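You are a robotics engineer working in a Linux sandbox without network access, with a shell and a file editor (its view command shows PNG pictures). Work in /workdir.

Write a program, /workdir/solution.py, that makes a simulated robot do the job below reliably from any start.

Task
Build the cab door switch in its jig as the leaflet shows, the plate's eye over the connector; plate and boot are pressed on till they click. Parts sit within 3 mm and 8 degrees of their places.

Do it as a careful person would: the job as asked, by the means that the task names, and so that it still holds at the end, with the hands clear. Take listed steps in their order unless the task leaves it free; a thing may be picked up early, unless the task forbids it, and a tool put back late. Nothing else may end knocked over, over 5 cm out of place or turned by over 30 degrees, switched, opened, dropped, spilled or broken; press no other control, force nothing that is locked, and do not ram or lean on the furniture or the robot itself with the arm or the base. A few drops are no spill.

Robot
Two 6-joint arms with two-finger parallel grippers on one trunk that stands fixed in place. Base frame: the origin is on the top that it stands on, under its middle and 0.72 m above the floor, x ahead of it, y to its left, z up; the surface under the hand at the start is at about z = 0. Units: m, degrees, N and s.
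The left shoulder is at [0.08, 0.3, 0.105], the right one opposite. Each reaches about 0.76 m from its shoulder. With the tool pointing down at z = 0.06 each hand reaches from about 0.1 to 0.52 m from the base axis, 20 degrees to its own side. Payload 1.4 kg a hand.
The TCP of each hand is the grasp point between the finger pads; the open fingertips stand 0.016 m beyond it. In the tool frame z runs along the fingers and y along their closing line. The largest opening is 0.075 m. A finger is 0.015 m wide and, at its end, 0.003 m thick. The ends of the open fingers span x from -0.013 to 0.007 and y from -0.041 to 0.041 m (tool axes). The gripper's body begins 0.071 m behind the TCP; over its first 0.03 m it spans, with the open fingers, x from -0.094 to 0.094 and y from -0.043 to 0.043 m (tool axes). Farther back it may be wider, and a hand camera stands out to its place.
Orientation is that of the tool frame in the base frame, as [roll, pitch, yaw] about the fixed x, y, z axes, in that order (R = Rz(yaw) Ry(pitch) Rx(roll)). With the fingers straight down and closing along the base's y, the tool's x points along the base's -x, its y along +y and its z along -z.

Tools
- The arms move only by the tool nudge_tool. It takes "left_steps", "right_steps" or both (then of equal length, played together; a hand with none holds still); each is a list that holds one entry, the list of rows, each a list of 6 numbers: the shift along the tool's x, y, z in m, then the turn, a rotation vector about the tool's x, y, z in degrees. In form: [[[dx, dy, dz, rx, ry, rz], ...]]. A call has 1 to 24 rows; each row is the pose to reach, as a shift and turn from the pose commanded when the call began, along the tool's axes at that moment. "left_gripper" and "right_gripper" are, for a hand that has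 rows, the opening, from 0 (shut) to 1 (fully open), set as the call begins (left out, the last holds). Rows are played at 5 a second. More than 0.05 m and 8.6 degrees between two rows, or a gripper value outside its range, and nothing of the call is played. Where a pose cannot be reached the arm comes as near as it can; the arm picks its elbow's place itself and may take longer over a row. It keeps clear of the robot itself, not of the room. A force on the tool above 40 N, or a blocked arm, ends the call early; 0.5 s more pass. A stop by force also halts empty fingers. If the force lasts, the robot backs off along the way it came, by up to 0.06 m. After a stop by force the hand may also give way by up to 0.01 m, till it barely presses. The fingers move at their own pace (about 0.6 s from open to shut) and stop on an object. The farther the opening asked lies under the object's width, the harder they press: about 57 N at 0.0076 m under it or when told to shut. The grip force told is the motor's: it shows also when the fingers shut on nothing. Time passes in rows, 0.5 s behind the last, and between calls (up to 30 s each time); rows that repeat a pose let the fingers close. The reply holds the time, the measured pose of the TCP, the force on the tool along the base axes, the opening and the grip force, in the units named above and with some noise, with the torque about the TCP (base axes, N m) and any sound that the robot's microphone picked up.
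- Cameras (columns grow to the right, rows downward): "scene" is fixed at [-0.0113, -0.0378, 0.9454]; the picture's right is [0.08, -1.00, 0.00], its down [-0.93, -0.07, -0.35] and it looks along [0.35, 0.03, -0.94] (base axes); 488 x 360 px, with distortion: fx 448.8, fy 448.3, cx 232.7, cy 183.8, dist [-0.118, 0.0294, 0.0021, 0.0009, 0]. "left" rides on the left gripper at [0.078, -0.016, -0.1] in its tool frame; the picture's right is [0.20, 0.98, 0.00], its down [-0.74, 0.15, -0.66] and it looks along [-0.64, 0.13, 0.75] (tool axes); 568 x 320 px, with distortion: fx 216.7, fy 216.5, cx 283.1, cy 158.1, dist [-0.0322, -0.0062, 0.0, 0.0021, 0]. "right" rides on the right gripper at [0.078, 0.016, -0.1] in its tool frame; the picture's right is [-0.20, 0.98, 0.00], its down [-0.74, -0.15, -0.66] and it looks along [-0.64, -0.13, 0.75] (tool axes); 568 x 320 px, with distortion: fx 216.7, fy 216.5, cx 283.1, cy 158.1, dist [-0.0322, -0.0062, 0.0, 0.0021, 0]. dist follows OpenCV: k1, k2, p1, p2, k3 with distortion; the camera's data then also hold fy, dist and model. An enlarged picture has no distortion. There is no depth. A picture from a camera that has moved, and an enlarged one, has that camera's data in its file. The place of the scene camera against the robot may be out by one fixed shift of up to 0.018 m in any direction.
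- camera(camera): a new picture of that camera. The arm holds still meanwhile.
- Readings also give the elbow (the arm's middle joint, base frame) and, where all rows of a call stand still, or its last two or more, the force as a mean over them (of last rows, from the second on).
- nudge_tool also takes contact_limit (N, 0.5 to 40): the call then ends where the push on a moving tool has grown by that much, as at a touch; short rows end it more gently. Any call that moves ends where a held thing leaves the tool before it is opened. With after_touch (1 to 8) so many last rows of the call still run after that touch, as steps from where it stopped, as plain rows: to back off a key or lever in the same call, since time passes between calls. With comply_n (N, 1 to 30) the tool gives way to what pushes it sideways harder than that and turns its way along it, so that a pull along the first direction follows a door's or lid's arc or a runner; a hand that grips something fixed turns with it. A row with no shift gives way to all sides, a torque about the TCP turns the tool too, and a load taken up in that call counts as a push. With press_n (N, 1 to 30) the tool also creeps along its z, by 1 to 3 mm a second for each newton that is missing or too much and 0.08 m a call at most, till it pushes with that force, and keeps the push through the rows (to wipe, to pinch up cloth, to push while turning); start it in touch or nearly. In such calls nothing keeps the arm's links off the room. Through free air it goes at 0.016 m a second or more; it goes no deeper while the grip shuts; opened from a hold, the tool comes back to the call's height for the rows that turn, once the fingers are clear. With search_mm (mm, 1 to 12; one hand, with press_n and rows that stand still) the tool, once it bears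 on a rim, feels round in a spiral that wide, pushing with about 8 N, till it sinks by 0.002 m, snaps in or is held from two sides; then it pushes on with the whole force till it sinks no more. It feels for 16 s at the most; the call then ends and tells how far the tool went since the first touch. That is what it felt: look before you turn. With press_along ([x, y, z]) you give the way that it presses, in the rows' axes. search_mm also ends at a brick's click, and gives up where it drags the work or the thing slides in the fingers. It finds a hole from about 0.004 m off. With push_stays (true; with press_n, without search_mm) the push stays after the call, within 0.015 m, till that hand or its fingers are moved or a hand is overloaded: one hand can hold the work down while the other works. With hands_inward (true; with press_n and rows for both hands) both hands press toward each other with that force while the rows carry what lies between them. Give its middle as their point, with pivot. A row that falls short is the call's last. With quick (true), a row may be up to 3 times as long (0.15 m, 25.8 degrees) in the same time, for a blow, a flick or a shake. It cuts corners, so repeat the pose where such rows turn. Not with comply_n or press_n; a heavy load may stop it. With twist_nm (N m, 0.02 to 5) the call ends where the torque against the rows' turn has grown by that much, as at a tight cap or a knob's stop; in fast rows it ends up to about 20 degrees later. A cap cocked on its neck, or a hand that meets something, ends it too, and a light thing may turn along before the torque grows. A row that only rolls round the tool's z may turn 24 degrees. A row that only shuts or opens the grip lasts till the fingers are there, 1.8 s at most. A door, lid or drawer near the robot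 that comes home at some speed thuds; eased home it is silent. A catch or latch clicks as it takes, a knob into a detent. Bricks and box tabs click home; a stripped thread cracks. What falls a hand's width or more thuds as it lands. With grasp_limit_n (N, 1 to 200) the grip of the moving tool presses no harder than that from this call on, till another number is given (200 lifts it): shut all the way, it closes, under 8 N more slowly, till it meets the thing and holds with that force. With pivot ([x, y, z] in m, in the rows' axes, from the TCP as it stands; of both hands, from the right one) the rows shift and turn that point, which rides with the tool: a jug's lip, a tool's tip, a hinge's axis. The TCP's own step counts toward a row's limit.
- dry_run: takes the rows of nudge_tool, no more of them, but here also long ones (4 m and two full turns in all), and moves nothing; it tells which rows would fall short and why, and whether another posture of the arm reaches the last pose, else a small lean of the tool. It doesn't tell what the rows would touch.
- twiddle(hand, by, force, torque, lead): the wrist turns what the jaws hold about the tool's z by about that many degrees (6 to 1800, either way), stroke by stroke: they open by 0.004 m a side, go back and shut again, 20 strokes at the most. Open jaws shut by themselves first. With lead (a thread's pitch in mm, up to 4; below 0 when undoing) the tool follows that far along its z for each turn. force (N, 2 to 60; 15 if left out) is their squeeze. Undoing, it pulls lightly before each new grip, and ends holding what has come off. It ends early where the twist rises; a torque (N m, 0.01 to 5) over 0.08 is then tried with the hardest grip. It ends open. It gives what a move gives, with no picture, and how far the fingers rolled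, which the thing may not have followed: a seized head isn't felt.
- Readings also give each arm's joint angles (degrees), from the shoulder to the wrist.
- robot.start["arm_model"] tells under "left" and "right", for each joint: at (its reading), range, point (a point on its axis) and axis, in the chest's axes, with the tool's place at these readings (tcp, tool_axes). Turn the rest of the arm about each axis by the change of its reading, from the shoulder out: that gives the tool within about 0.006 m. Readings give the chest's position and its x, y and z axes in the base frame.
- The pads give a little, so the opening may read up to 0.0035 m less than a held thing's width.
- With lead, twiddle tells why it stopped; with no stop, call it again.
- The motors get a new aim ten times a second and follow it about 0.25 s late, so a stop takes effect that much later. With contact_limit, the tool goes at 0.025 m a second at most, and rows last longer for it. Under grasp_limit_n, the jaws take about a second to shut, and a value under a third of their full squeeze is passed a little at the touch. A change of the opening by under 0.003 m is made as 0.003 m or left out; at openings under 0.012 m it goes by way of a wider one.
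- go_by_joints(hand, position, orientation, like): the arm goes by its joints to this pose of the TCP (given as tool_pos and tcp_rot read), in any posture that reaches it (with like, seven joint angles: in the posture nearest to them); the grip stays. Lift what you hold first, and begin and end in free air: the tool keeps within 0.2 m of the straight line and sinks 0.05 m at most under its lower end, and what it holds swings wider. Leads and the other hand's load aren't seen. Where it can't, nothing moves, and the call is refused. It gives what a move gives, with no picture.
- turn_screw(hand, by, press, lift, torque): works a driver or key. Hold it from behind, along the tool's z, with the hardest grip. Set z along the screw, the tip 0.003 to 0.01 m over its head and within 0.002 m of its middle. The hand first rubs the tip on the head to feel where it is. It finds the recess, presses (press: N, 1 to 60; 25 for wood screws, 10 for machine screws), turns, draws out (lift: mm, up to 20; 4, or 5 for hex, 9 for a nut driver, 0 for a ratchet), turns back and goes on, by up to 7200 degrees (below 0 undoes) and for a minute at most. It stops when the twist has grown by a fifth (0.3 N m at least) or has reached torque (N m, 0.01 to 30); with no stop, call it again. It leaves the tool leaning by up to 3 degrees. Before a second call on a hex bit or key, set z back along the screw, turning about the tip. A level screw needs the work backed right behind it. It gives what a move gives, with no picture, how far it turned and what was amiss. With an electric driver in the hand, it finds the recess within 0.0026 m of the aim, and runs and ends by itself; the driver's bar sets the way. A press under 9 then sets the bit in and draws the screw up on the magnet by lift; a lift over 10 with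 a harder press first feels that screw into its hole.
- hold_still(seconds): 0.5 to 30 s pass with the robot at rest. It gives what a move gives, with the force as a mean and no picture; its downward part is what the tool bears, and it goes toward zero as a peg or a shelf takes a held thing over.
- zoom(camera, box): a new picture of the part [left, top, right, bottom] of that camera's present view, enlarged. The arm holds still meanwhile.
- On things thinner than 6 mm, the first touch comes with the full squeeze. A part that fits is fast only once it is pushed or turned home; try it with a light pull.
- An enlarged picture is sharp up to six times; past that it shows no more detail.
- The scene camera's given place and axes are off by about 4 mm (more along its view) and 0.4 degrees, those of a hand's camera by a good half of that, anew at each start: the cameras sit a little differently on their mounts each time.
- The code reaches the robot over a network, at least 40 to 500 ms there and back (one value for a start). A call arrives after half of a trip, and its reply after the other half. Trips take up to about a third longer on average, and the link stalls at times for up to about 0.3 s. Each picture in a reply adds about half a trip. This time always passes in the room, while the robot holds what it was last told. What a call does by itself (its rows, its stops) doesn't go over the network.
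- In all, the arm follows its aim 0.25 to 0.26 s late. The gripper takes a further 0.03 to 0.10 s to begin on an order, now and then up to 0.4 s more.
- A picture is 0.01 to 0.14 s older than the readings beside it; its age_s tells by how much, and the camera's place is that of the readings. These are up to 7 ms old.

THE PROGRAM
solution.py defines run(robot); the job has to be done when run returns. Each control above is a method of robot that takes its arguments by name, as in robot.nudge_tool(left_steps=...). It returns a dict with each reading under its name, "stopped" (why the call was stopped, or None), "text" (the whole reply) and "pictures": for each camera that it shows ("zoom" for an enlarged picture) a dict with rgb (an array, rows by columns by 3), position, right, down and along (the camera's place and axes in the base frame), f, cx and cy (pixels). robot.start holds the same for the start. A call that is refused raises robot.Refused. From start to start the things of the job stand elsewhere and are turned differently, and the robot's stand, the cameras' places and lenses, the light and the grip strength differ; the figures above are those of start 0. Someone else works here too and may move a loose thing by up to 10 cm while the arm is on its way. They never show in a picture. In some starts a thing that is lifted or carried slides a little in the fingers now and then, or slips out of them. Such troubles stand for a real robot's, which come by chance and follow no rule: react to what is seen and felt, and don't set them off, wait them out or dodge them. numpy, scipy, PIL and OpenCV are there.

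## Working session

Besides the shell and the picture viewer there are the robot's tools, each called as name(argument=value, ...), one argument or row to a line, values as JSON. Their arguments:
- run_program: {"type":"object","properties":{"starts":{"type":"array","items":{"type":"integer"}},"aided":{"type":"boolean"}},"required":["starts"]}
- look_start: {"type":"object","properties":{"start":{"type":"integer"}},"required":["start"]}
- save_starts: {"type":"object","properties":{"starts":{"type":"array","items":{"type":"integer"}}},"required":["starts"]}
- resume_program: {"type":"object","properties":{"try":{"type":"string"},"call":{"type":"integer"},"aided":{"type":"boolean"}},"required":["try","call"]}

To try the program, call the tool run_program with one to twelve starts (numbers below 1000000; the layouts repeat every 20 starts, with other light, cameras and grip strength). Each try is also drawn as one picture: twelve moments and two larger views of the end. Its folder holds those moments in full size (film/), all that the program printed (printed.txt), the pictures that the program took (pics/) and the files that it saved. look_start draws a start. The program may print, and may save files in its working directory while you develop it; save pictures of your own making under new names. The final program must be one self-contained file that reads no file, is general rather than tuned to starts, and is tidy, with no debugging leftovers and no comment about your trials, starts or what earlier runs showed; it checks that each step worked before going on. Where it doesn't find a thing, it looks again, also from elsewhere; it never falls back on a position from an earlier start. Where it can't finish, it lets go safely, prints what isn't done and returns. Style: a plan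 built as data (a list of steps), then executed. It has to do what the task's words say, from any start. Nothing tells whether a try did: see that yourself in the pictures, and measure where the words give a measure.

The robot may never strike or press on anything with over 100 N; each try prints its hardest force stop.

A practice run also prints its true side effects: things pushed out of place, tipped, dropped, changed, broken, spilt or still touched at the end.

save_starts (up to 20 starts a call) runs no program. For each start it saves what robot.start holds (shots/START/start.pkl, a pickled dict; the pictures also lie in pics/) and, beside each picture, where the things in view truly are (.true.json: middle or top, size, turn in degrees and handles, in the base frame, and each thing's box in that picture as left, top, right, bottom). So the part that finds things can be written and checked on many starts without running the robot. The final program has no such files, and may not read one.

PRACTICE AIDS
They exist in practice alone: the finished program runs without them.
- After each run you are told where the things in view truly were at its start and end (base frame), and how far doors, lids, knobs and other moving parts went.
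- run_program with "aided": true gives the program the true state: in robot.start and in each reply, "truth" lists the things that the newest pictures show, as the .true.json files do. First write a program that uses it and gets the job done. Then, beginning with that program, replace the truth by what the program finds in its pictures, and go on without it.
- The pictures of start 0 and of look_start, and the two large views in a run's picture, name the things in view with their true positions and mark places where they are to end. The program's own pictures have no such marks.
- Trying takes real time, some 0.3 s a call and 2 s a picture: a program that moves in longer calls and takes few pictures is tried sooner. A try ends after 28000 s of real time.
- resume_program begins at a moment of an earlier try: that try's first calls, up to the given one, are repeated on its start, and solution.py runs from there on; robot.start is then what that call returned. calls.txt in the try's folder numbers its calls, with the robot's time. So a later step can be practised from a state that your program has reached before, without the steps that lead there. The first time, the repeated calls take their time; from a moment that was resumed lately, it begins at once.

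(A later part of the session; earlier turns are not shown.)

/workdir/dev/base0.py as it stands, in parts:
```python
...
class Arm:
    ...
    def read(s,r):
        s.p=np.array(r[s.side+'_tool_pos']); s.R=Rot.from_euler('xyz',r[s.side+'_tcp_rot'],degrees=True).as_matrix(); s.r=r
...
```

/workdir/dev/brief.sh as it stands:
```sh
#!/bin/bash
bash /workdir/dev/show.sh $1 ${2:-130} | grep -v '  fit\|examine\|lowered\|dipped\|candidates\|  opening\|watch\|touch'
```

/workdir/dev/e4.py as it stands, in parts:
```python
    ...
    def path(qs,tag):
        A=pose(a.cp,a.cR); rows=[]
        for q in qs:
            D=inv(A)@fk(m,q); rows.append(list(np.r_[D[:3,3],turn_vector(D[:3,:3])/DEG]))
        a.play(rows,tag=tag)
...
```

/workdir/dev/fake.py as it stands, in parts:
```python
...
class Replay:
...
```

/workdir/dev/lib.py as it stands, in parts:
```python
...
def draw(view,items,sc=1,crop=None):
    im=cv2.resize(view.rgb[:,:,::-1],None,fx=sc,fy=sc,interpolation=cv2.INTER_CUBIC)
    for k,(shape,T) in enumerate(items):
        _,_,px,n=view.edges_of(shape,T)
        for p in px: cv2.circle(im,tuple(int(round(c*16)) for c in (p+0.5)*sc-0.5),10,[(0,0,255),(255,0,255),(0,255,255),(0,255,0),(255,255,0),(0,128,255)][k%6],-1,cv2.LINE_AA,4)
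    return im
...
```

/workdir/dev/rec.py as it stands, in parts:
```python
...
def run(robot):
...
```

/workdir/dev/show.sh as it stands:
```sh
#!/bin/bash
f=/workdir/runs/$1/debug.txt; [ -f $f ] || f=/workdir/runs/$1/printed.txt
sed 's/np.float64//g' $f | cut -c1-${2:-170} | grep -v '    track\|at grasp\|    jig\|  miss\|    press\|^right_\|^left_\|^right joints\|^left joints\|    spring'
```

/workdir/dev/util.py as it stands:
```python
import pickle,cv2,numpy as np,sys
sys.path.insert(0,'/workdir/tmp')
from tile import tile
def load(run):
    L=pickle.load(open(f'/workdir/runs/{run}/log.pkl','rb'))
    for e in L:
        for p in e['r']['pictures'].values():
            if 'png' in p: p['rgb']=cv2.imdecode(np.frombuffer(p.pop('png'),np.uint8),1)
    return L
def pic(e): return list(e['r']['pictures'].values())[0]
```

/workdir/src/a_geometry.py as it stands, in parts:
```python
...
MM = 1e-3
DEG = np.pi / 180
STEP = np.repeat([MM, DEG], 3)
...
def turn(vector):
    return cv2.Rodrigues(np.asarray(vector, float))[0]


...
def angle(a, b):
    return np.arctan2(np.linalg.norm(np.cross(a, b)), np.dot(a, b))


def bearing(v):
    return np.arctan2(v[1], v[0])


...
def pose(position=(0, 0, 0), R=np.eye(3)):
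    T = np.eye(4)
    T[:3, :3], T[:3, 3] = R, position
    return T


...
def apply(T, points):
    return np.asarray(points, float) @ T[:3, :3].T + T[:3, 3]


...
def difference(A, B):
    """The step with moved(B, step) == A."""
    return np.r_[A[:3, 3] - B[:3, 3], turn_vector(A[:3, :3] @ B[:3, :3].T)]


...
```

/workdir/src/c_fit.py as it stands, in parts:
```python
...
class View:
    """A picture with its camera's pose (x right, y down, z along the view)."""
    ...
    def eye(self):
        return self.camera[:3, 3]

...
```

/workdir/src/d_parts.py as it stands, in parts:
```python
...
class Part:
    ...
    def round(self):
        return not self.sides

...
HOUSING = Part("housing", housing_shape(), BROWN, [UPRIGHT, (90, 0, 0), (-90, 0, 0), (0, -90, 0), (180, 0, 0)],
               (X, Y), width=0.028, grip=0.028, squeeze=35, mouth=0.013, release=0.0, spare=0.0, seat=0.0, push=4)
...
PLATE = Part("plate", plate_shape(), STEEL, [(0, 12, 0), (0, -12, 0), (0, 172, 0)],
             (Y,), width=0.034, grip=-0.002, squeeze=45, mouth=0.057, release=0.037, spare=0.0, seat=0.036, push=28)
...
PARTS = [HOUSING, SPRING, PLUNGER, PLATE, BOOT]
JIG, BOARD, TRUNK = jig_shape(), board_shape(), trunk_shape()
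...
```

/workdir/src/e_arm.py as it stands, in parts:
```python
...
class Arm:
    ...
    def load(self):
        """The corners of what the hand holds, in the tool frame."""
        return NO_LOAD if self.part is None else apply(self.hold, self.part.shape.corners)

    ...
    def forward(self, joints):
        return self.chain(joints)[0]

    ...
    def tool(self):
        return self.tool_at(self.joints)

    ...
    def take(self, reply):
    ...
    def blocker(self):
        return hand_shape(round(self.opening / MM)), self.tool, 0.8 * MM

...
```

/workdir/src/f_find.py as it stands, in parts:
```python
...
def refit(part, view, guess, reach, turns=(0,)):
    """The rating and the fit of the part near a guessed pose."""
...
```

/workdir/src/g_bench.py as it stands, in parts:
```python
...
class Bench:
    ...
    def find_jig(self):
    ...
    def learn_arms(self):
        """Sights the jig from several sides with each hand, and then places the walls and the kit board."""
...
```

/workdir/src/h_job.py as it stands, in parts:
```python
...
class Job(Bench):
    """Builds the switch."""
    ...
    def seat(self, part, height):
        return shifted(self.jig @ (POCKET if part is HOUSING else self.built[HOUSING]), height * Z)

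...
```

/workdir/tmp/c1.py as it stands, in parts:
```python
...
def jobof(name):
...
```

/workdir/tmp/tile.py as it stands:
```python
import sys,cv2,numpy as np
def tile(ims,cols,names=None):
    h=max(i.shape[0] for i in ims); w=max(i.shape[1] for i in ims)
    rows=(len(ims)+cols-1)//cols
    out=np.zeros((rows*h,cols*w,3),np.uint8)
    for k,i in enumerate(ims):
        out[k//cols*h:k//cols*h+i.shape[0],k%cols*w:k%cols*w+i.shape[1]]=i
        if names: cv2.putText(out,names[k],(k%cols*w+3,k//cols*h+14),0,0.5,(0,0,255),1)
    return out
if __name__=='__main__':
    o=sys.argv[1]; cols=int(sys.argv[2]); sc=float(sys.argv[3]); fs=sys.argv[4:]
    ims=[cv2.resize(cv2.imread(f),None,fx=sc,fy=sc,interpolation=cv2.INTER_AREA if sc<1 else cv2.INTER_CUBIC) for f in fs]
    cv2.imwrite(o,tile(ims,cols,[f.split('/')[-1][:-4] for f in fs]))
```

```bash
cd /workdir && bash dev/show.sh 020_start127 150 | sed -n '/put the plate/,$p' | head -70; echo; bash dev/brief.sh 020_start134; bash dev/brief.sh 020_start139
```

```text
put the plate on, its eye over the connector 356.6 342.9
  examine plate [(0.36, [109.0, 205.0, 20.0], 13, -33), (0.35, [109.0, 234.0, 11.0], 13, -29)]
  examine plate [(0.55, [140.0, 170.0, 35.0], 15, -68), (0.45, [147.0, 216.0, 21.0], 17, -115)]
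grasp plate right 0.56 [149. 166.  43.] tilt 25 head -249
  the plate is no longer under the hand
  examine plate [(0.34, [111.0, 230.0, 11.0], 12, -26), (0.28, [126.0, 200.0, 21.0], 13, 60)]
  the plate is not where it was seen
  candidates plate [(0.44, [219.0, 116.0, 20.0], 173), (0.4, [188.0, 128.0, 31.0], 169)]
  candidates plate [(0.37, [216.0, 104.0, 20.0], 176), (0.25, [218.0, 111.0, 11.0], 6)]
  candidates plate [(0.75, [102.0, 226.0, 10.0], 14), (0.42, [104.0, 227.0, 12.0], 15)]
  examine plate [(0.54, [151.0, 172.0, 35.0], 15, -60), (0.41, [112.0, 205.0, 21.0], 15, -37)]
  examine plate [(0.57, [151.0, 172.0, 35.0], 15, -60), (0.44, [112.0, 205.0, 21.0], 15, -37)]
  examine plate [(0.48, [178.0, 117.0, 19.0], 172, -89), (0.43, [182.0, 126.0, 22.0], 170, 1)]
  examine plate [(0.48, [178.0, 117.0, 19.0], 172, -89), (0.42, [182.0, 126.0, 22.0], 170, 1)]
grasp plate left 16.76 [178. 117.  27.] tilt 33 head -92
   !! left stopped in row 1 (left hand): the force on the tool passed its limit at 40 N (the readings are from after the stop); the commanded pose is 
  opening 18.4 0.1
  the fingers did not close squarely on the plate
  examine plate []
  the plate is not where it was seen
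  watch 0.68 [112. 200. 142.] 40
  fit plate 0.24 544 [(0.11), (0.0)] [-0.8 -2.3 -2.1 -1.7  1.  -0.7]
  watch 0.68 [112. 200. 142.] 40
  fit plate 0.23 539 [(0.09), (0.0)] [-0.6 -2.2 -2.7  0.6  0.6 -0. ]
sits plate None False
  candidates plate [(0.38, [217.0, 29.0, 34.0], 172), (0.29, [216.0, 78.0, 54.0], 171)]
  candidates plate [(0.48, [219.0, 123.0, 33.0], 171), (0.46, [218.0, 118.0, 20.0], 171)]
  candidates plate [(0.74, [102.0, 225.0, 11.0], 14), (0.42, [104.0, 227.0, 12.0], 16)]
  examine plate [(0.35, [108.0, 233.0, 11.0], 12, -27), (0.35, [111.0, 202.0, 21.0], 13, -32)]
   !! right None row 8 (row 8: the arm would meet the robot's body; short by 0.007 m and 1.0 degrees)
  examine plate [(0.35, [106.0, 207.0, 20.0], 13, 103), (0.34, [111.0, 202.0, 21.0], 13, -32)]
  the plate is not where it was seen
  candidates plate [(0.44, [219.0, 117.0, 20.0], 172), (0.42, [189.0, 128.0, 33.0], 165)]
  candidates plate [(0.52, [102.0, 225.0, 11.0], 14), (0.4, [392.0, 371.0, 9.0], 171)]
  candidates plate [(0.33, [217.0, 29.0, 34.0], 172), (0.27, [219.0, 111.0, 11.0], 5)]
  candidates plate [(0.58, [220.0, 18.0, 21.0], 174), (0.4, [220.0, 19.0, 22.0], 21)]
  candidates plate []
  candidates plate [(0.0, [28.0, -230.0, 11.0], 13), (0.0, [66.0, -230.0, 10.0], 171)]
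  candidates plate [(0.52, [102.0, 225.0, 11.0], 14), (0.49, [220.0, 18.0, 21.0], 174)]
  examine plate [(0.52, [150.0, 173.0, 35.0], 15, -60), (0.35, [108.0, 233.0, 12.0], 12, -28)]
  examine plate [(0.57, [150.0, 173.0, 35.0], 15, -60), (0.37, [124.0, 226.0, 12.0], 14, -108)]
  examine plate [(0.45, [215.0, 120.0, 20.0], 161, 180), (0.45, [177.0, 117.0, 20.0], 174, -95)]
  examine plate [(0.48, [177.0, 117.0, 20.0], 174, -95), (0.46, [180.0, 112.0, 15.0], 168, -2)]
grasp plate left 14.5 [176. 119.  25.] tilt 45 head -90
   !! left stopped in row 3 (left hand): the force on the tool changed by as much as was asked; the commanded pose now lies on the row's line, as far 
   !! left stopped in row 2 (left hand): the force on the tool changed by as much as was asked; the commanded pose now lies on the row's line, as far 
   !! left stopped in row 2 (left hand): the force on the tool changed by as much as was asked; the commanded pose now lies on the row's line, as far 
   !! left stopped in row 1 (left hand): the force on the tool changed by as much as was asked; the commanded pose now lies on the row's line, as far 
  the fingers do not get round the plate
  examine plate [(0.23, [172.0, 96.0, 35.0], 18, -96)]
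  the plate is not where it was seen
  watch 0.68 [112. 200. 142.] 40
  fit plate 0.24 557 [(0.09), (0.0)] [-0.6 -2.3 -2.  -1.9  0.9 -0.6]
  watch 0.68 [112. 200. 142.] 40
  fit plate 0.24 555 [(0.1), (0.0)] [-0.4 -2.3 -2.8  0.5  1.3 -0. ]
sits plate None False
  candidates plate [(0.36, [220.0, 29.0, 35.0], 173), (0.25, [216.0, 104.0, 20.0], 176)]
  candidates plate [(0.49, [219.0, 123.0, 34.0], 171), (0.45, [218.0, 119.0, 21.0], 170)]
  candidates plate [(0.54, [102.0, 225.0, 10.0], 14), (0.41, [392.0, 371.0, 10.0], 174)]
  candidates plate [(0.46, [220.0, 17.0, 21.0], 174), (0.39, [219.0, 18.0, 22.0], 21)]
  candidates plate [(0.23, [85.0, -58.0, 8.0], 168)]
  candidates plate [(0.0, [66.0, -231.0, 10.0], 172), (0.0, [404.0, -254.0, 10.0], 178)]
  candidates plate [(0.54, [102.0, 225.0, 10.0], 14), (0.51, [218.0, 119.0, 21.0], 170)]
  examine plate [(0.34, [110.0, 203.0, 21.0], 13, -30), (0.32, [106.0, 233.0, 12.0], 12, -28)]
  examine plate [(0.46, [143.0, 175.0, 34.0], 15, -69), (0.35, [106.0, 233.0, 12.0], 12, -28)]
grasp plate right 1.43 [151. 167.  40.] tilt 45 head -247
  opening 0.0 0.0
  the fingers did not close squarely on the plate
  examine plate [(0.47, [179.0, 118.0, 22.0], 178, 0), (0.44, [172.0, 114.0, 19.0], 174, -89)]
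  examine plate [(0.49, [179.0, 118.0, 22.0], 178, 0), (0.42, [180.0, 114.0, 20.0], 175, -90)]

find the jig 0.0 0.0
measure the arms against the jig 42.8 27.6
find the parts 64.3 82.6
put the housing into the pocket 64.3 82.6
  the housing is not where it was seen
grasp housing left 0.54 [118. -60.  41.] tilt 12 head -44
sits housing [-0.2 -0.1  0.8  0.6  0.4 -0.5] False
put the spring into the bore 189.7 209.8
grasp spring left 0.92 [239.   0.  44.] tilt 12 head 0
sits spring [0. 0. 0. 0. 0. 0.] False
put the plunger on the spring 259.7 276.6
grasp plunger left 0.06 [ 91. 100.  36.] tilt 0 head -75
sits plunger [ 0.5  0.   1.1  0.6  0.3 -0. ] False
put the plate on, its eye over the connector 312.3 325.5
grasp plate left 1.59 [114.  25.  20.] tilt 25 head -147
sits plate [-0.6 -0.3  1.6 -0.1 -0.1  0.7] False
press the plate till it clicks 370.0 392.2
sits plate [-0.3 -0.4  0.7  0.2 -0.6  0.1] True
put the boot on 407.6 422.3
grasp boot right 0.4 [ 225. -104.   20.] tilt 0 head 60
sits boot [-0.1  0.6  1.9 -1.  -0.1 -0. ] False
press the boot till it clicks 469.6 461.5
sits boot [-0.   0.8  1.2  1.  -1.1 -0. ] True
take the hands away 483.5 461.5
The switch is built.
find the jig 0.0 0.0
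measure the arms against the jig 42.4 27.2
find the parts 62.2 80.7
put the housing into the pocket 62.2 80.7
grasp housing left 0.13 [301.  85.  37.] tilt 1 head 8
sits housing [-0.4 -0.5  0.5 -0.4  0.2 -0.7] False
put the spring into the bore 144.1 164.7
grasp spring left 0.2 [404. 108.  42.] tilt 12 head -75
sits spring [0. 0. 0. 0. 0. 0.] False
put the plunger on the spring 205.6 220.9
  the plunger is not where it was seen
grasp plunger right 0.1 [403. -40.  37.] tilt 0 head 30
sits plunger [ 0.2  0.7  0.5 -0.8 -0.2 -0. ] False
put the plate on, its eye over the connector 341.9 326.5
grasp plate left 3.07 [301. 168.  17.] tilt 0 head -135
   !! left stopped in row 5 (left hand): the held thing left the tool; the commanded pose is now the measured one 
  the plate has slipped out of the fingers
grasp plate left 3.01 [303. 168.  18.] tilt 0 head -143
sits plate [ 0.5 -0.1  0.7  0.1 -0.2 -0.3] True
press the plate till it clicks 417.2 437.6
put the boot on 417.2 437.6
grasp boot right 0.54 [ 325. -151.   19.] tilt 0 head 30
sits boot [-0.4  0.4  1.9  0.8  1.2  0. ] False
press the boot till it clicks 501.5 482.1
sits boot [-0.2  0.6  1.  -0.   0.1 -0. ] True
take the hands away 518.7 482.1
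The switch is built.
```

View /workdir/runs/020_start127/film.png

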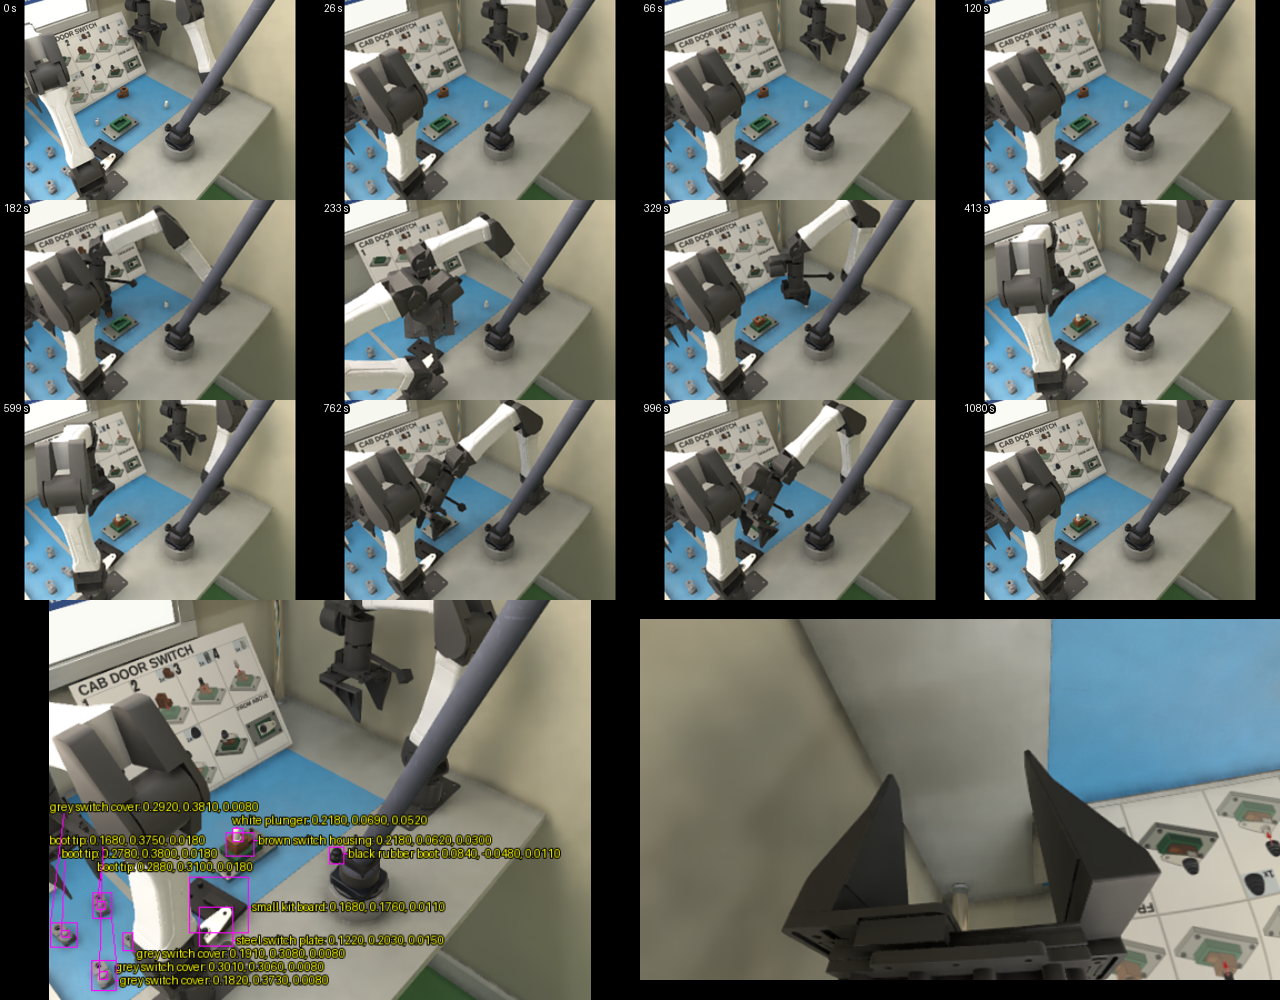

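```bash
cd /workdir && cat dev/lib.py dev/fake.py | head -150; python3 - <<'EOF'
import pickle
L=pickle.load(open('runs/020_start127/log.pkl','rb'))
for i,e in enumerate(L):
    if e['r']['pictures'] and 350<e['r']['clock']<640: print(i,e['tag'],e['kw'].get('camera'),round(e['r']['clock']),[round(b) for b in e['kw'].get('box',[])],end=' | ')
EOF
```

```text
import glob,sys
sys.path.insert(0,'/workdir/dev')
from util import *
for f in sorted(glob.glob('/workdir/src/[a-y]_*.py')):
    exec(compile(open(f).read(),f,'exec'))
def campose(p):
    R=np.c_[p['right'],p['down'],p['along']]
    u,_,v=np.linalg.svd(R)
    return pose(p['position'],u@v)
def toolpose(r,side):
    return pose(r[side+'_tool_pos'],Rotation.from_euler('xyz',r[side+'_tcp_rot'],degrees=True).as_matrix())
def draw(view,items,sc=1,crop=None):
    im=cv2.resize(view.rgb[:,:,::-1],None,fx=sc,fy=sc,interpolation=cv2.INTER_CUBIC)
    for k,(shape,T) in enumerate(items):
        _,_,px,n=view.edges_of(shape,T)
        for p in px: cv2.circle(im,tuple(int(round(c*16)) for c in (p+0.5)*sc-0.5),10,[(0,0,255),(255,0,255),(0,255,255),(0,255,0),(255,255,0),(0,128,255)][k%6],-1,cv2.LINE_AA,4)
    return im
def straight(p):
    p=dict(p)
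    if 'dist' in p:
        K=np.array([[p['f'],0,p['cx']],[0,p.get('fy',p['f']),p['cy']],[0,0,1]]); K2=K.copy(); K2[1,1]=p['f']
        p['rgb']=cv2.undistort(np.ascontiguousarray(p['rgb']),K,np.array(p['dist'],float),None,K2)
    return p
def truth(s):
    import json
    D={}
    for f in glob.glob(f'/workdir/shots/{s}/pics/*.true.json'):
        j=json.load(open(f))
        if isinstance(j,dict): j=[v for v in j.values() if isinstance(v,list)][0] if any(isinstance(v,list) for v in j.values()) else []
        for t in j:
            if isinstance(t,dict): D.setdefault(t['name'],t)
    return D
np.set_printoptions(suppress=True,linewidth=200)
# kinematics-only stand-in and replay of recorded tries
exec(open('/workdir/dev/lib.py').read())
class End(Exception): pass
class Replay:
    class Refused(Exception): pass
    def __init__(s,run,verbose=False):
        s.L=load(run); s.start=s.L[0]['r']; s.i=0; s.verbose=verbose
    def __getattr__(s,name):
        def call(**kw):
            s.i+=1
            if s.i>=len(s.L): raise End('end of log')
            e=s.L[s.i]
            if e['tag']!=name or (name=='zoom' and kw['camera']!=e['kw']['camera']): raise End(f'diverged at {s.i}: {name} vs {e["tag"]}')
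            return e['r']
        return call
NAMES={'housing':'brown switch housing','spring':'coil spring','plunger':'white plunger','plate':'steel switch plate','boot':'black rubber boot'}
def true_things(L):
    D={}
    for e in L:
        for t in e['r'].get('truth',[]): D.setdefault(t['name'],t)
    return D
def mosaic(views,sc=1500):
    xs=np.arange(0.56,0.0,-1/sc); ys=np.arange(0.4,-0.4,-1/sc); P=np.stack(np.broadcast_arrays(xs[:,None],ys[None],0.0),-1)
    out=np.zeros(P.shape,np.float32); best=np.zeros(P.shape[:2])
    for v in views:
        px=v.project(P); ok=v.open_to(P.reshape(-1,3)).reshape(P.shape[:2])
        w=ok*(-unit(P-v.eye)[...,2]); im=cv2.remap(v.rgb,px.astype(np.float32),None,cv2.INTER_LINEAR)
        out[w>best]=im[w>best]; best=np.maximum(best,w)
    return out[:,:,::-1].astype(np.uint8).copy(),lambda p:(int((0.4-p[1])*sc),int((0.56-p[0])*sc))
def refresh(b):
    for arm,q,v in b.views:
        T=arm.tool_at(q); v.camera=T@arm.mount; v.blockers=[(v.blockers[0][0],T,v.blockers[0][2])]
    return [v for _,_,v in b.views]
# overlays: record the best fit per (shape, views) while replaying
FITS=[]; KEEP=[]
_fit_shape=fit_shape
def fit_shape(shape,views,*a,**k):
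    f=_fit_shape(shape,views,*a,**k)
    for v in views if KEEP else []:
        old=[e for e in FITS if e['rgb'] is v.rgb and e['shape'] is shape]
        if old and old[0]['fit'].score>=f.score: continue
        e=dict(rgb=v.rgb,shape=shape,fit=f,px=v.edges_of(shape,f.pose)[2],)
        if old: old[0].update(e)
        else: FITS.append(e)
    return f
def overlays(r,ids,sc=1.0,cols=3,gamma=0.8,out='/workdir/tmp/a.png'):
    ims=[];names=[]
    for i in ids:
        if not r.L[i]['r']['pictures']: continue
        rgb=pic(r.L[i])['rgb']; im=cv2.resize((255*(rgb[:,:,::-1]/255.)**gamma).astype(np.uint8),None,fx=sc,fy=sc,interpolation=cv2.INTER_CUBIC); nm=str(i)
        for k,e in enumerate([e for e in FITS if np.shares_memory(e['rgb'],rgb)]):
            nm+=f" {e['fit'].score:.2f}"
            for p in e['px']: cv2.circle(im,tuple(int(round(c*16)) for c in (p+0.5)*sc-0.5),8,[(0,0,255),(255,0,255),(0,255,255),(0,255,0)][k%4],-1,cv2.LINE_AA,4)
        ims.append(im); names.append(nm)
    cv2.imwrite(out,tile(ims,cols,names))
def pics(r): return [i for i,e in enumerate(r.L) if i and e['r']['pictures']]
def replay(name,fn=None,quiet=True):
    import io,contextlib
    r=Replay(name); FITS.clear(); KEEP.append(1); buf=io.StringIO()
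    try:
        with contextlib.redirect_stdout(buf if quiet else sys.stdout): (fn or run)(r)
    except End as e: print(e)
    r.out=buf.getvalue(); return r
MOVES=[]
_play=Arm.play
def play(self,aims,*a,**k):
    q0,a0=self.joints,self.aim; r=_play(self,aims,*a,**k)
    MOVES.append(dict(i=self.robot.i,side=self.side,q0=q0,a0=a0,aims=np.array(aims),q=self.joints,F=self.force,M=np.array(self.reply[self.side+'_moment']),arm=self,said=r)); return r
Arm.play=playTraceback (most recent call last):
  File "<stdin>", line 4, in <module>
KeyError: 'clock'
```

```bash
cd /workdir && export OMP_NUM_THREADS=1 OPENBLAS_NUM_THREADS=1; cat > tmp/r1.py <<'EOF'
exec(open('/workdir/dev/fake.py').read())
name=sys.argv[1]; stop=int(sys.argv[2]) if len(sys.argv)>2 else 10**6
L=load(name); t=0
for i,e in enumerate(L):
    t=e['r'].get('clock',t)
    if e['r']['pictures'] and 350<t<640: print(i,e['kw'].get('camera','')[:1],round(t),end=' | ')
EOF
python3 tmp/r1.py 020_start127; cat dev/util.py
```

```text
166 r 357 | 167 l 357 | 171 r 370 | 173 r 378 | 175 r 384 | 178 r 392 | 184 l 414 | 185 l 414 | 187 l 426 | 188 l 426 | 190 l 444 | 191 l 444 | 196 r 464 | 198 r 472 | 203 l 487 | 205 l 495 | 207 l 502 | 209 l 504 | 211 l 505 | 213 l 506 | 215 l 508 | 217 l 509 | 219 l 510 | 228 r 530 | 234 r 551 | 235 l 551 | 241 r 570 | 242 l 570 | 245 l 582 | 246 l 582 | 248 l 599 | 249 l 599 | 251 l 610 | 252 l 610 | 257 r 633 | import pickle,cv2,numpy as np,sys
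sys.path.insert(0,'/workdir/tmp')
from tile import tile
def load(run):
    L=pickle.load(open(f'/workdir/runs/{run}/log.pkl','rb'))
    for e in L:
        for p in e['r']['pictures'].values():
            if 'png' in p: p['rgb']=cv2.imdecode(np.frombuffer(p.pop('png'),np.uint8),1)
    return L
def pic(e): return list(e['r']['pictures'].values())[0]
```

```bash
cd /workdir && export OMP_NUM_THREADS=1 OPENBLAS_NUM_THREADS=1; cat > tmp/r2.py <<'EOF'
exec(open('/workdir/dev/fake.py').read())
name=sys.argv[1]; stop=int(sys.argv[2])
import io,contextlib
r=Replay(name); r.L=r.L[:stop+1]
J=[]
_init=Job.__init__
def init(s,robot): _init(s,robot); J.append(s)
Job.__init__=init
buf=io.StringIO()
try:
    with contextlib.redirect_stdout(buf): run(r)
except End as e: print(e)
job=J[0]
print(buf.getvalue()[-1500:])
def strip(job):
    for a in job.arms: a.robot=None; a.reply={k:v for k,v in a.reply.items() if k!='pictures'}
strip(job)
pickle.dump(job,open(f'/workdir/tmp/job_{name}_{stop}.pkl','wb'))
EOF
time timeout 550 python3 tmp/r2.py 020_start127 170; python3 - <<'EOF'
import sys; sys.path.insert(0,'dev')
from util import *
L=load('020_start127')
ids=[171,173,175,178,190,191]
cv2.imwrite('tmp/a.png',tile([pic(L[i])['rgb'][:,:,::-1] for i in ids],2,[str(i) for i in ids]))
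EOF
```

```text
end of log
0.05 [ 153. -133.   35.] tilt 0 head 60
    track 0.96 [-0.8  0.1  0.3  0.  -0.5  0.2]
  at grasp [ -1.7  -1.5 -24.2  -0.1  -0.3  -0.2] [ 0.4 -0.9  1.1]
    track 0.95 [-0.2 -0.2  0.1 -0.  -0.2 -0. ]
  at grasp [  1.3   0.1 -17.3  -0.1   0.1   0.2] [-0.2  0.3  0.1]
    track 0.95 [-0.  -0.   0.1  0.  -0.1 -0.1]
  at grasp [  0.2   0.1 -11.8   0.3   0.5  -0.1] [ 0.  -0.4  1.2]
    track 0.95 [-0.1 -0.1 -0.   0.  -0.  -0. ]
  at grasp [-1.6  0.5  0.2 -0.1 -0.4  0.1] [ 0.4 -0.4  0.8]
  opening 10.9 11.6
  watch 0.68 [112. 200. 142.] 40
    jig right 0.76 398 [ 0.4  0.3 -0.  -0.   0.1 -0.1]
    jig left 0.57 345 [ 7.   0.9 -1.9  0.4  0.5  0.6]
  fit plunger 0.67 165 [0.67, 0.57] [ 0.5  0.7 -0.5  0.4  0.2  0. ]
  miss [ 0.2  1.2 -0.   1.5 -0.8 -0. ] gap 16.5 True
  miss [-1.2  0.1 -0.   0.1  0.4  0. ] gap 9.1 False
  miss [ 0.8  1.1 -0.  -0.1 -0.1 -0. ] gap 6.9 False
  miss [-0.2 -0.7 -0.  -0.2 -0.1  0. ] gap 9.4 False
    jig right 0.76 408 [ 0.3 -0.1 -0.4 -0.   0.  -0. ]
    jig left 0.61 352 [ 0.6 -0.4  0.  -0.1 -0.1  0.1]
  fit plunger 0.71 162 [0.71, 0.59] [-0.1 -0.1  0.2 -0.   0.4  0. ]
  miss [ 0.2 -0.6 -0.  -0.1 -0.5 -0. ] gap 9.9 True
  dipped [-1.5 -1.  -7.1 -1.   0.9  0. ] [ 0.  -1.4 -0.1]
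    jig right 0.69 411 [-1.6 -1.1  0.5  1.2 -0.   0.3]
    jig left 0.68 351 [ 0.8 -1.  -0.2  0.4 -0.   0. ]
  fit plunger 0.88 115 [0.77, 0.77] [-0.2  0.6  1.1 -1.4 -0.2  0. ]
sits plunger [-0.2  0.6  1.1 -1.4 -0.2  0. ] False
put the plate on, its eye over the connector 356.6 342.9

real	2m51.292s
user	2m48.234s
sys	0m0.278s
```

View /workdir/tmp/a.png

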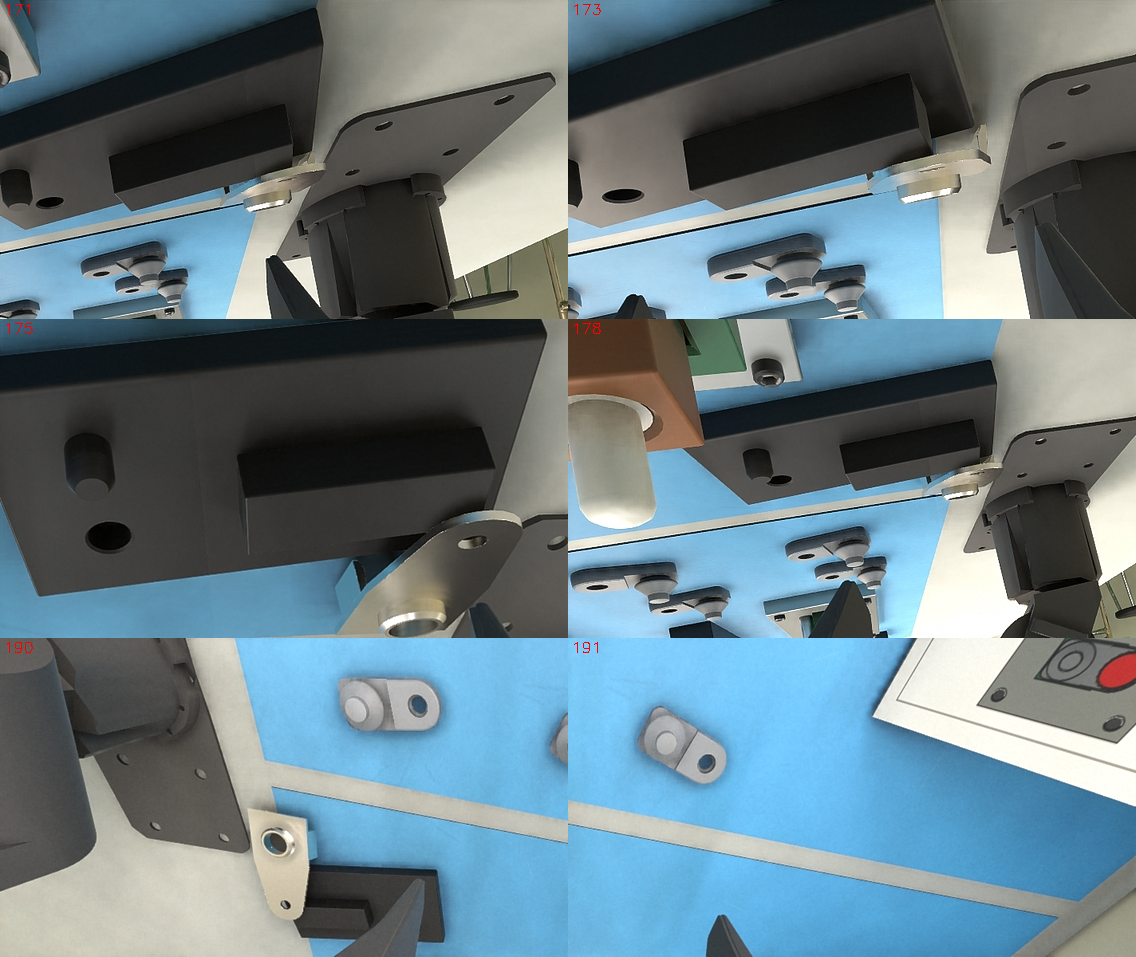

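```bash
cd /workdir && export OMP_NUM_THREADS=1 OPENBLAS_NUM_THREADS=1; cat > dev/jobof.py <<'EOF'
exec(open('/workdir/dev/fake.py').read())
def loadjob(name,stop):
    job=pickle.load(open(f'/workdir/tmp/job_{name}_{stop}.pkl','rb'))
    P={p.name:p for p in PARTS}
    job.loose={P[p.name]:T for p,T in job.loose.items()}; job.built={P[p.name]:T for p,T in job.built.items()}
    job.clicked={P[p.name] for p in job.clicked}; job.known_prospects={}
    job.walls[0]=(TRUNK,np.eye(4))
    return job
def setarm(job,L,i):
    for a in job.arms:
        for e in L[i::-1]:
            if a.side+'_tool_pos' in e['r']: a.take(e['r']); a.aim=a.joints; break
def viewat(job,L,i):
    setarm(job,L,i); arm=job.arms[L[i]['kw']['camera']=='left']
    v=View(pic(L[i]),arm.tool@arm.mount); v.blockers=[arm.blocker()]
    return arm,v
def P(T): return (T[:3,3]/MM).round(1),round(angle(T[:3,2],Z)/DEG),round(bearing(T[:3,0])/DEG)
EOF
cat > tmp/r3.py <<'EOF'
exec(open('/workdir/dev/jobof.py').read())
job=loadjob('020_start127',170); L=load('020_start127')
print(P(job.jig),[P(b[1]) for b in job.boards])
for a in job.arms:
    print(a.side,(a.offsets/DEG).round(1),a.knows_fingers,len(a.sightings)); a.fix=np.eye(4)
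    for q,j,inf in a.sightings: print('  ',(difference(a.forward(q+a.offsets)@a.mount@j,job.jig)/STEP).round(1),(q/DEG).round())
print({p.name:P(T) for p,T in job.loose.items()})
T0=job.loose[PLATE]
ims=[]
for i in (171,173,175,178,190):
    arm,v=viewat(job,L,i)
    best=(0,None)
    for dx in (0,0.01,0.02,0.03):
      for yaw in (-20,-10,0,10,20):
        T=pose(T0[:3,3]+[dx,0,0.002],turn(yaw*DEG*Z)@T0[:3,:3])
        best=max(best,refit(PLATE,v,T,0.012,(-4,0,4)),key=first)
    print(i,P(arm.tool),round(best[0],2),round(best[1].score,2),P(best[1].pose),'ray',round(angle(v.eye-T0[:3,3],T0[:3,2])/DEG))
    ims.append(draw(v,[(PLATE.shape,best[1].pose),job.boards[0]] if job.boards else [(PLATE.shape,best[1].pose)]))
cv2.imwrite('tmp/a.png',tile(ims,2,list('abcde')))
EOF
python3 tmp/r3.py
```

```text
(array([200. ,  68.4,  -0. ]), 0, -90) [(array([149.8, 181.5,  -0. ]), 0, 8)]
right [-0.9 -0.1  0.1  4.9 -0.5 -0.4] True 3
   [-0.2 -0.5 -0.2 -0.1 -0.8  0. ] [ 72.  32.  63.  84.  90. -48.]
   [-0.1  0.6 -0.1  0.3  0.2  0.2] [69. 35. 68. 73. 90.  9.]
   [ 0.4 -0.2  0.2  0.2  0.1 -0.1] [67. 29. 71. 75. 91. 73.]
left [ 0.4 -0.3  0.9  4.   1.7  1.3] True 4
   [-0.8  0.1 -0.5 -0.4 -0.1  0. ] [ 56.  15.  85.  80.  90. -34.]
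   [ 0.  -0.2 -0.1 -0.3 -0.1  0. ] [ 63.   3. 101.  71.  88. -48.]
   [-0.1 -0.6  0.6 -0.1  0.2 -0.2] [ 58.   5. 108.  62.  88.   7.]
   [ 0.9  0.7 -0.4  0.3  0.2  0.1] [ 54.   2. 106.  68.  88.  69.]
{'plate': (array([100.9, 226.3,  10.7]), 14, -90), 'boot': (array([ 64. , -48.9,  -3.1]), 1, 0)}
171 (array([156.4, 147.4,  73.1]), 135, -91) 0.69 0.69 (array([102.8, 231.1,  13.8]), 14, -91) ray 83
173 (array([125.5, 148.4,  67.3]), 135, -91) 0.38 0.38 (array([103.5, 232.3,  14.4]), 12, -87) ray 84
175 (array([161. , 145.9,  91.8]), 154, -71) 0.84 0.84 (array([102.5, 227. ,  12.5]), 15, -90) ray 69
178 (array([129.3,  81.7, 101.3]), 135, -74) 0.73 0.73 (array([102.8, 228.7,  13. ]), 15, -90) ray 82
190 (array([249.2, 279.8, 135.4]), 180, 90) 0.87 0.87 (array([101.9, 225.8,  10.6]), 13, -90) ray 31
```

View /workdir/tmp/a.png

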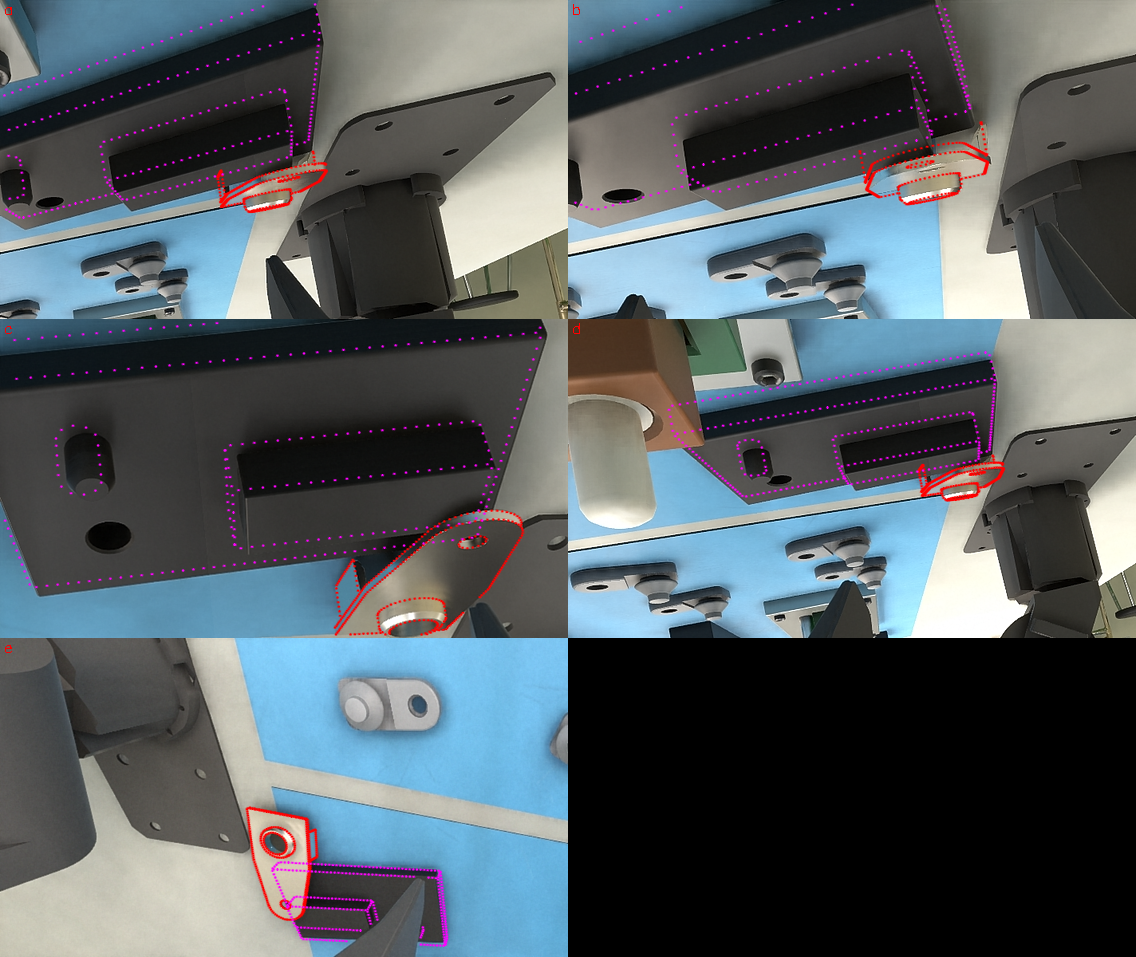

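```bash
cd /workdir && export OMP_NUM_THREADS=1 OPENBLAS_NUM_THREADS=1; ls runs | tr '\n' ' '; cat > tmp/r4.py <<'EOF'
exec(open('/workdir/dev/jobof.py').read())
import io,contextlib
for name in sys.argv[1:]:
    r=Replay(name); job=Job(r)
    try:
        with contextlib.redirect_stdout(io.StringIO()):
            job.find_jig(); job.learn_arms()
    except (End,Trouble) as e: print(e)
    h=[t for e in r.L for t in e['r'].get('truth',[]) if t['name']=='brown switch housing'][-1]
    print(name,'est',(apply(job.seat(HOUSING,0),HOUSING.shape.middle)/MM).round(1),'true',np.round(np.array(h['middle'])/MM,1),[(a.offsets/DEG).round(1).tolist() for a in job.arms],flush=True)
    pickle.dump(dict(jig=job.jig,true=h,arms=[dict(s=a.sightings,mount=a.mount,off=a.offsets) for a in job.arms],start={k:v for k,v in r.start.items()}),open(f'/workdir/tmp/cal2_{name}.pkl','wb'))
EOF
(timeout 500 python3 tmp/r4.py 020_start127 020_start133 017_start120 017_start121 017_start123 017_start124 017_start125 > tmp/o1.txt 2>&1 &  timeout 500 python3 tmp/r4.py 020_start134 020_start139 017_start126 017_start131 017_start135 014_start102 014_start108 014_start109 014_start110> tmp/o2.txt 2>&1; wait); cat tmp/o1.txt tmp/o2.txt
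```

```text
002_start1 003_start12 004_start12 005_start12 006_start12 007_start32 007_start52 008_start19 009_start0 009_start7 010_start0 011_start12 012_start12 013_start0 013_start12 014_start101 014_start102 014_start103 014_start104 014_start105 014_start106 014_start107 014_start108 014_start109 014_start110 015_start111 015_start113 015_start114 015_start115 015_start116 015_start117 015_start118 015_start119 016_start102 016_start104 016_start110 016_start116 017_start120 017_start121 017_start123 017_start124 017_start125 017_start126 017_start127 017_start131 017_start133 017_start134 017_start135 017_start139 018_start0 018_start12 018_start7 019_start0 019_start10 019_start4 020_start127 020_start133 020_start134 020_start139 Traceback (most recent call last):
  File "/workdir/tmp/r4.py", line 10, in <module>
    print(name,'est',(apply(job.seat(HOUSING,0),HOUSING.shape.middle)/MM).round(1),'true',np.round(np.array(h['middle'])/MM,1),[(a.offsets/DEG).round(1).tolist() for a in job.arms],flush=True)
                                                                                                            ~^^^^^^^^^^
KeyError: 'middle'
Traceback (most recent call last):
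  File "/workdir/tmp/r4.py", line 10, in <module>
    print(name,'est',(apply(job.seat(HOUSING,0),HOUSING.shape.middle)/MM).round(1),'true',np.round(np.array(h['middle'])/MM,1),[(a.offsets/DEG).round(1).tolist() for a in job.arms],flush=True)
                                                                                                            ~^^^^^^^^^^
KeyError: 'middle'
```

```bash
cd /workdir && export OMP_NUM_THREADS=1 OPENBLAS_NUM_THREADS=1; cat dev/hist.py | head -20; sed -i "s/h\['middle'\]/h.get('middle',h.get('pos',h.get('position',h.get('centre',0))))/" tmp/r4.py; python3 - <<'EOF'
import pickle
L=pickle.load(open('runs/020_start133/log.pkl','rb'))
print(L[0]['r']['truth'][0])
EOF
```

```text
import sys,pickle,re,numpy as np
L=pickle.load(open(f'/workdir/runs/{sys.argv[1]}/log.pkl','rb'))
N={'brown switch housing':'H','coil spring':'S','white plunger':'P','steel switch plate':'T','black rubber boot':'B'}
last={}
lo=int(sys.argv[2]) if len(sys.argv)>2 else 0; hi=int(sys.argv[3]) if len(sys.argv)>3 else 9999
for i,e in enumerate(L):
    r=e['r']; out=[]
    for t in r.get('truth',[]):
        n=N.get(t['name'])
        if not n: continue
        v=np.r_[np.array(t['centre'])*1000,t['yaw'],t['tilt']]
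        if n not in last or np.abs(v-last[n])[[0,1,2,4]].max()>1.5: out.append(f"{n} {v.round(1).tolist()}"); last[n]=v
    txt=[l for l in r.get('text','').split('\n') if re.search('sound|heard|click|thud|slip|left the|stopp|block|short|sank|felt',l,re.I)]
    if (out or txt or r.get('stopped')) and lo<=i<=hi: print(i,r.get('clock',''),e['tag'],e['kw'].get('camera',''),*out,*[t[:200] for t in txt],r.get('stopped') or '')
{'name': 'brown switch housing', 'centre': [0.187, -0.074, 0.018], 'size': [0.044, 0.028, 0.036], 'yaw': 124.0, 'tilt': 0, 'foot_top_z': [0.0, 0.036]}
```

```bash
cd /workdir && export OMP_NUM_THREADS=1 OPENBLAS_NUM_THREADS=1; (timeout 550 python3 tmp/r4.py 020_start127 020_start133 017_start120 017_start121 017_start123 017_start124 017_start125 017_start127 > tmp/o1.txt 2>&1 &  timeout 550 python3 tmp/r4.py 020_start134 020_start139 017_start126 017_start131 017_start135 014_start102 014_start108 014_start109 014_start110> tmp/o2.txt 2>&1; wait); cat tmp/o1.txt tmp/o2.txt
```

```text
020_start127 est [200.   65.9  29.9] true [218.  62.  30.] [[-0.9, -0.1, 0.1, 4.9, -0.5, -0.4], [0.4, -0.3, 0.9, 4.0, 1.7, 1.3]]
020_start133 est [211.1  61.4  29.9] true [218.  62.  30.] [[0.1, 0.4, -0.2, 1.1, 0.0, -2.2], [1.8, -0.2, -0.2, 0.8, 1.3, -1.1]]
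diverged at 28: nudge_tool vs zoom
017_start120 est [328.1  57.4  29.9] true [318.  62.  30.] [[-0.0, -0.0, -0.0, 0.0, 0.0, -0.0], [0.0, -0.1, -0.1, -1.1, -0.7, 0.1]]
diverged at 28: nudge_tool vs zoom
017_start121 est [315.4  60.9  29.9] true [318.  62.  30.] [[0.0, 0.0, 0.0, -0.0, 0.0, -0.0], [-0.0, 0.3, 0.3, 1.4, 0.6, 0.1]]
diverged at 36: nudge_tool vs zoom
017_start123 est [320.8 -86.2  29.9] true [318. -88.  30.] [[0.0, -0.1, -0.4, -0.1, -0.3, -0.8], [0.0, 0.0, 0.0, 0.0, 0.0, 0.0]]
diverged at 35: nudge_tool vs zoom
017_start124 est [324.1 -38.6  29.9] true [318. -38.  30.] [[0.5, 0.1, -0.4, -0.8, 2.0, 0.2], [0.0, 0.8, -0.2, -0.3, 0.3, 2.6]]
diverged at 36: nudge_tool vs zoom
017_start125 est [288.1 -86.3  29.9] true [268. -88.  30.] [[0.1, 0.1, -1.0, -3.2, 1.3, 2.1], [0.0, 0.0, 0.0, 0.0, 0.0, 0.0]]
017_start127 est [200.7  65.2  29.9] true [218.  62.  30.] [[-1.0, -0.2, 0.2, 4.9, -0.5, -1.0], [0.3, -0.1, 0.7, 4.0, 1.7, 1.7]]
020_start134 est [209.   13.4  29.9] true [218.  12.  30.] [[0.6, 0.2, 0.3, 1.6, 0.6, -1.8], [0.8, -0.3, 0.5, 1.7, 1.5, 0.0]]
020_start139 est [330.7 -33.9  29.9] true [318. -38.  30.] [[1.5, -0.5, -0.1, -4.0, 1.5, -0.2], [-2.1, 0.1, 0.6, -0.4, -1.5, 2.5]]
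diverged at 28: nudge_tool vs zoom
017_start126 est [309.6  52.4  29.9] true [318.  62.  30.] [[0.0, -0.0, 0.0, -0.0, 0.0, 0.0], [2.4, 1.1, -1.3, 2.6, 3.1, -1.5]]
017_start131 est [260.8  10.2  29.9] true [268.  12.  30.] [[-1.2, 0.5, -0.3, 3.7, 0.6, 1.0], [0.5, -0.2, -0.1, 1.2, -0.0, -1.5]]
017_start135 est [307.   11.2  29.9] true [318.  12.  30.] [[-0.8, 0.8, -0.4, 4.1, 0.5, -3.8], [0.8, -0.2, 0.3, 2.7, 1.9, 3.5]]
the right hand was held up on its way
Traceback (most recent call last):
  File "/workdir/tmp/r4.py", line 10, in <module>
    print(name,'est',(apply(job.seat(HOUSING,0),HOUSING.shape.middle)/MM).round(1),'true',np.round(np.array(h.get('middle',h.get('pos',h.get('position',h.get('centre',0)))))/MM,1),[(a.offsets/DEG).round(1).tolist() for a in job.arms],flush=True)
                            ~~~~~~~~^^^^^^^^^^^
  File "/workdir/src/h_job.py", line 84, in seat
    return shifted(self.jig @ (POCKET if part is HOUSING else self.built[HOUSING]), height * Z)
                   ~~~~~~~~~^~~~~~~~~~~~~~~~~~~~~~~~~~~~~~~~~~~~~~~~~~~~~~~~~~~~~~
ValueError: matmul: Input operand 0 does not have enough dimensions (has 0, gufunc core with signature (n?,k),(k,m?)->(n?,m?) requires 1)
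```

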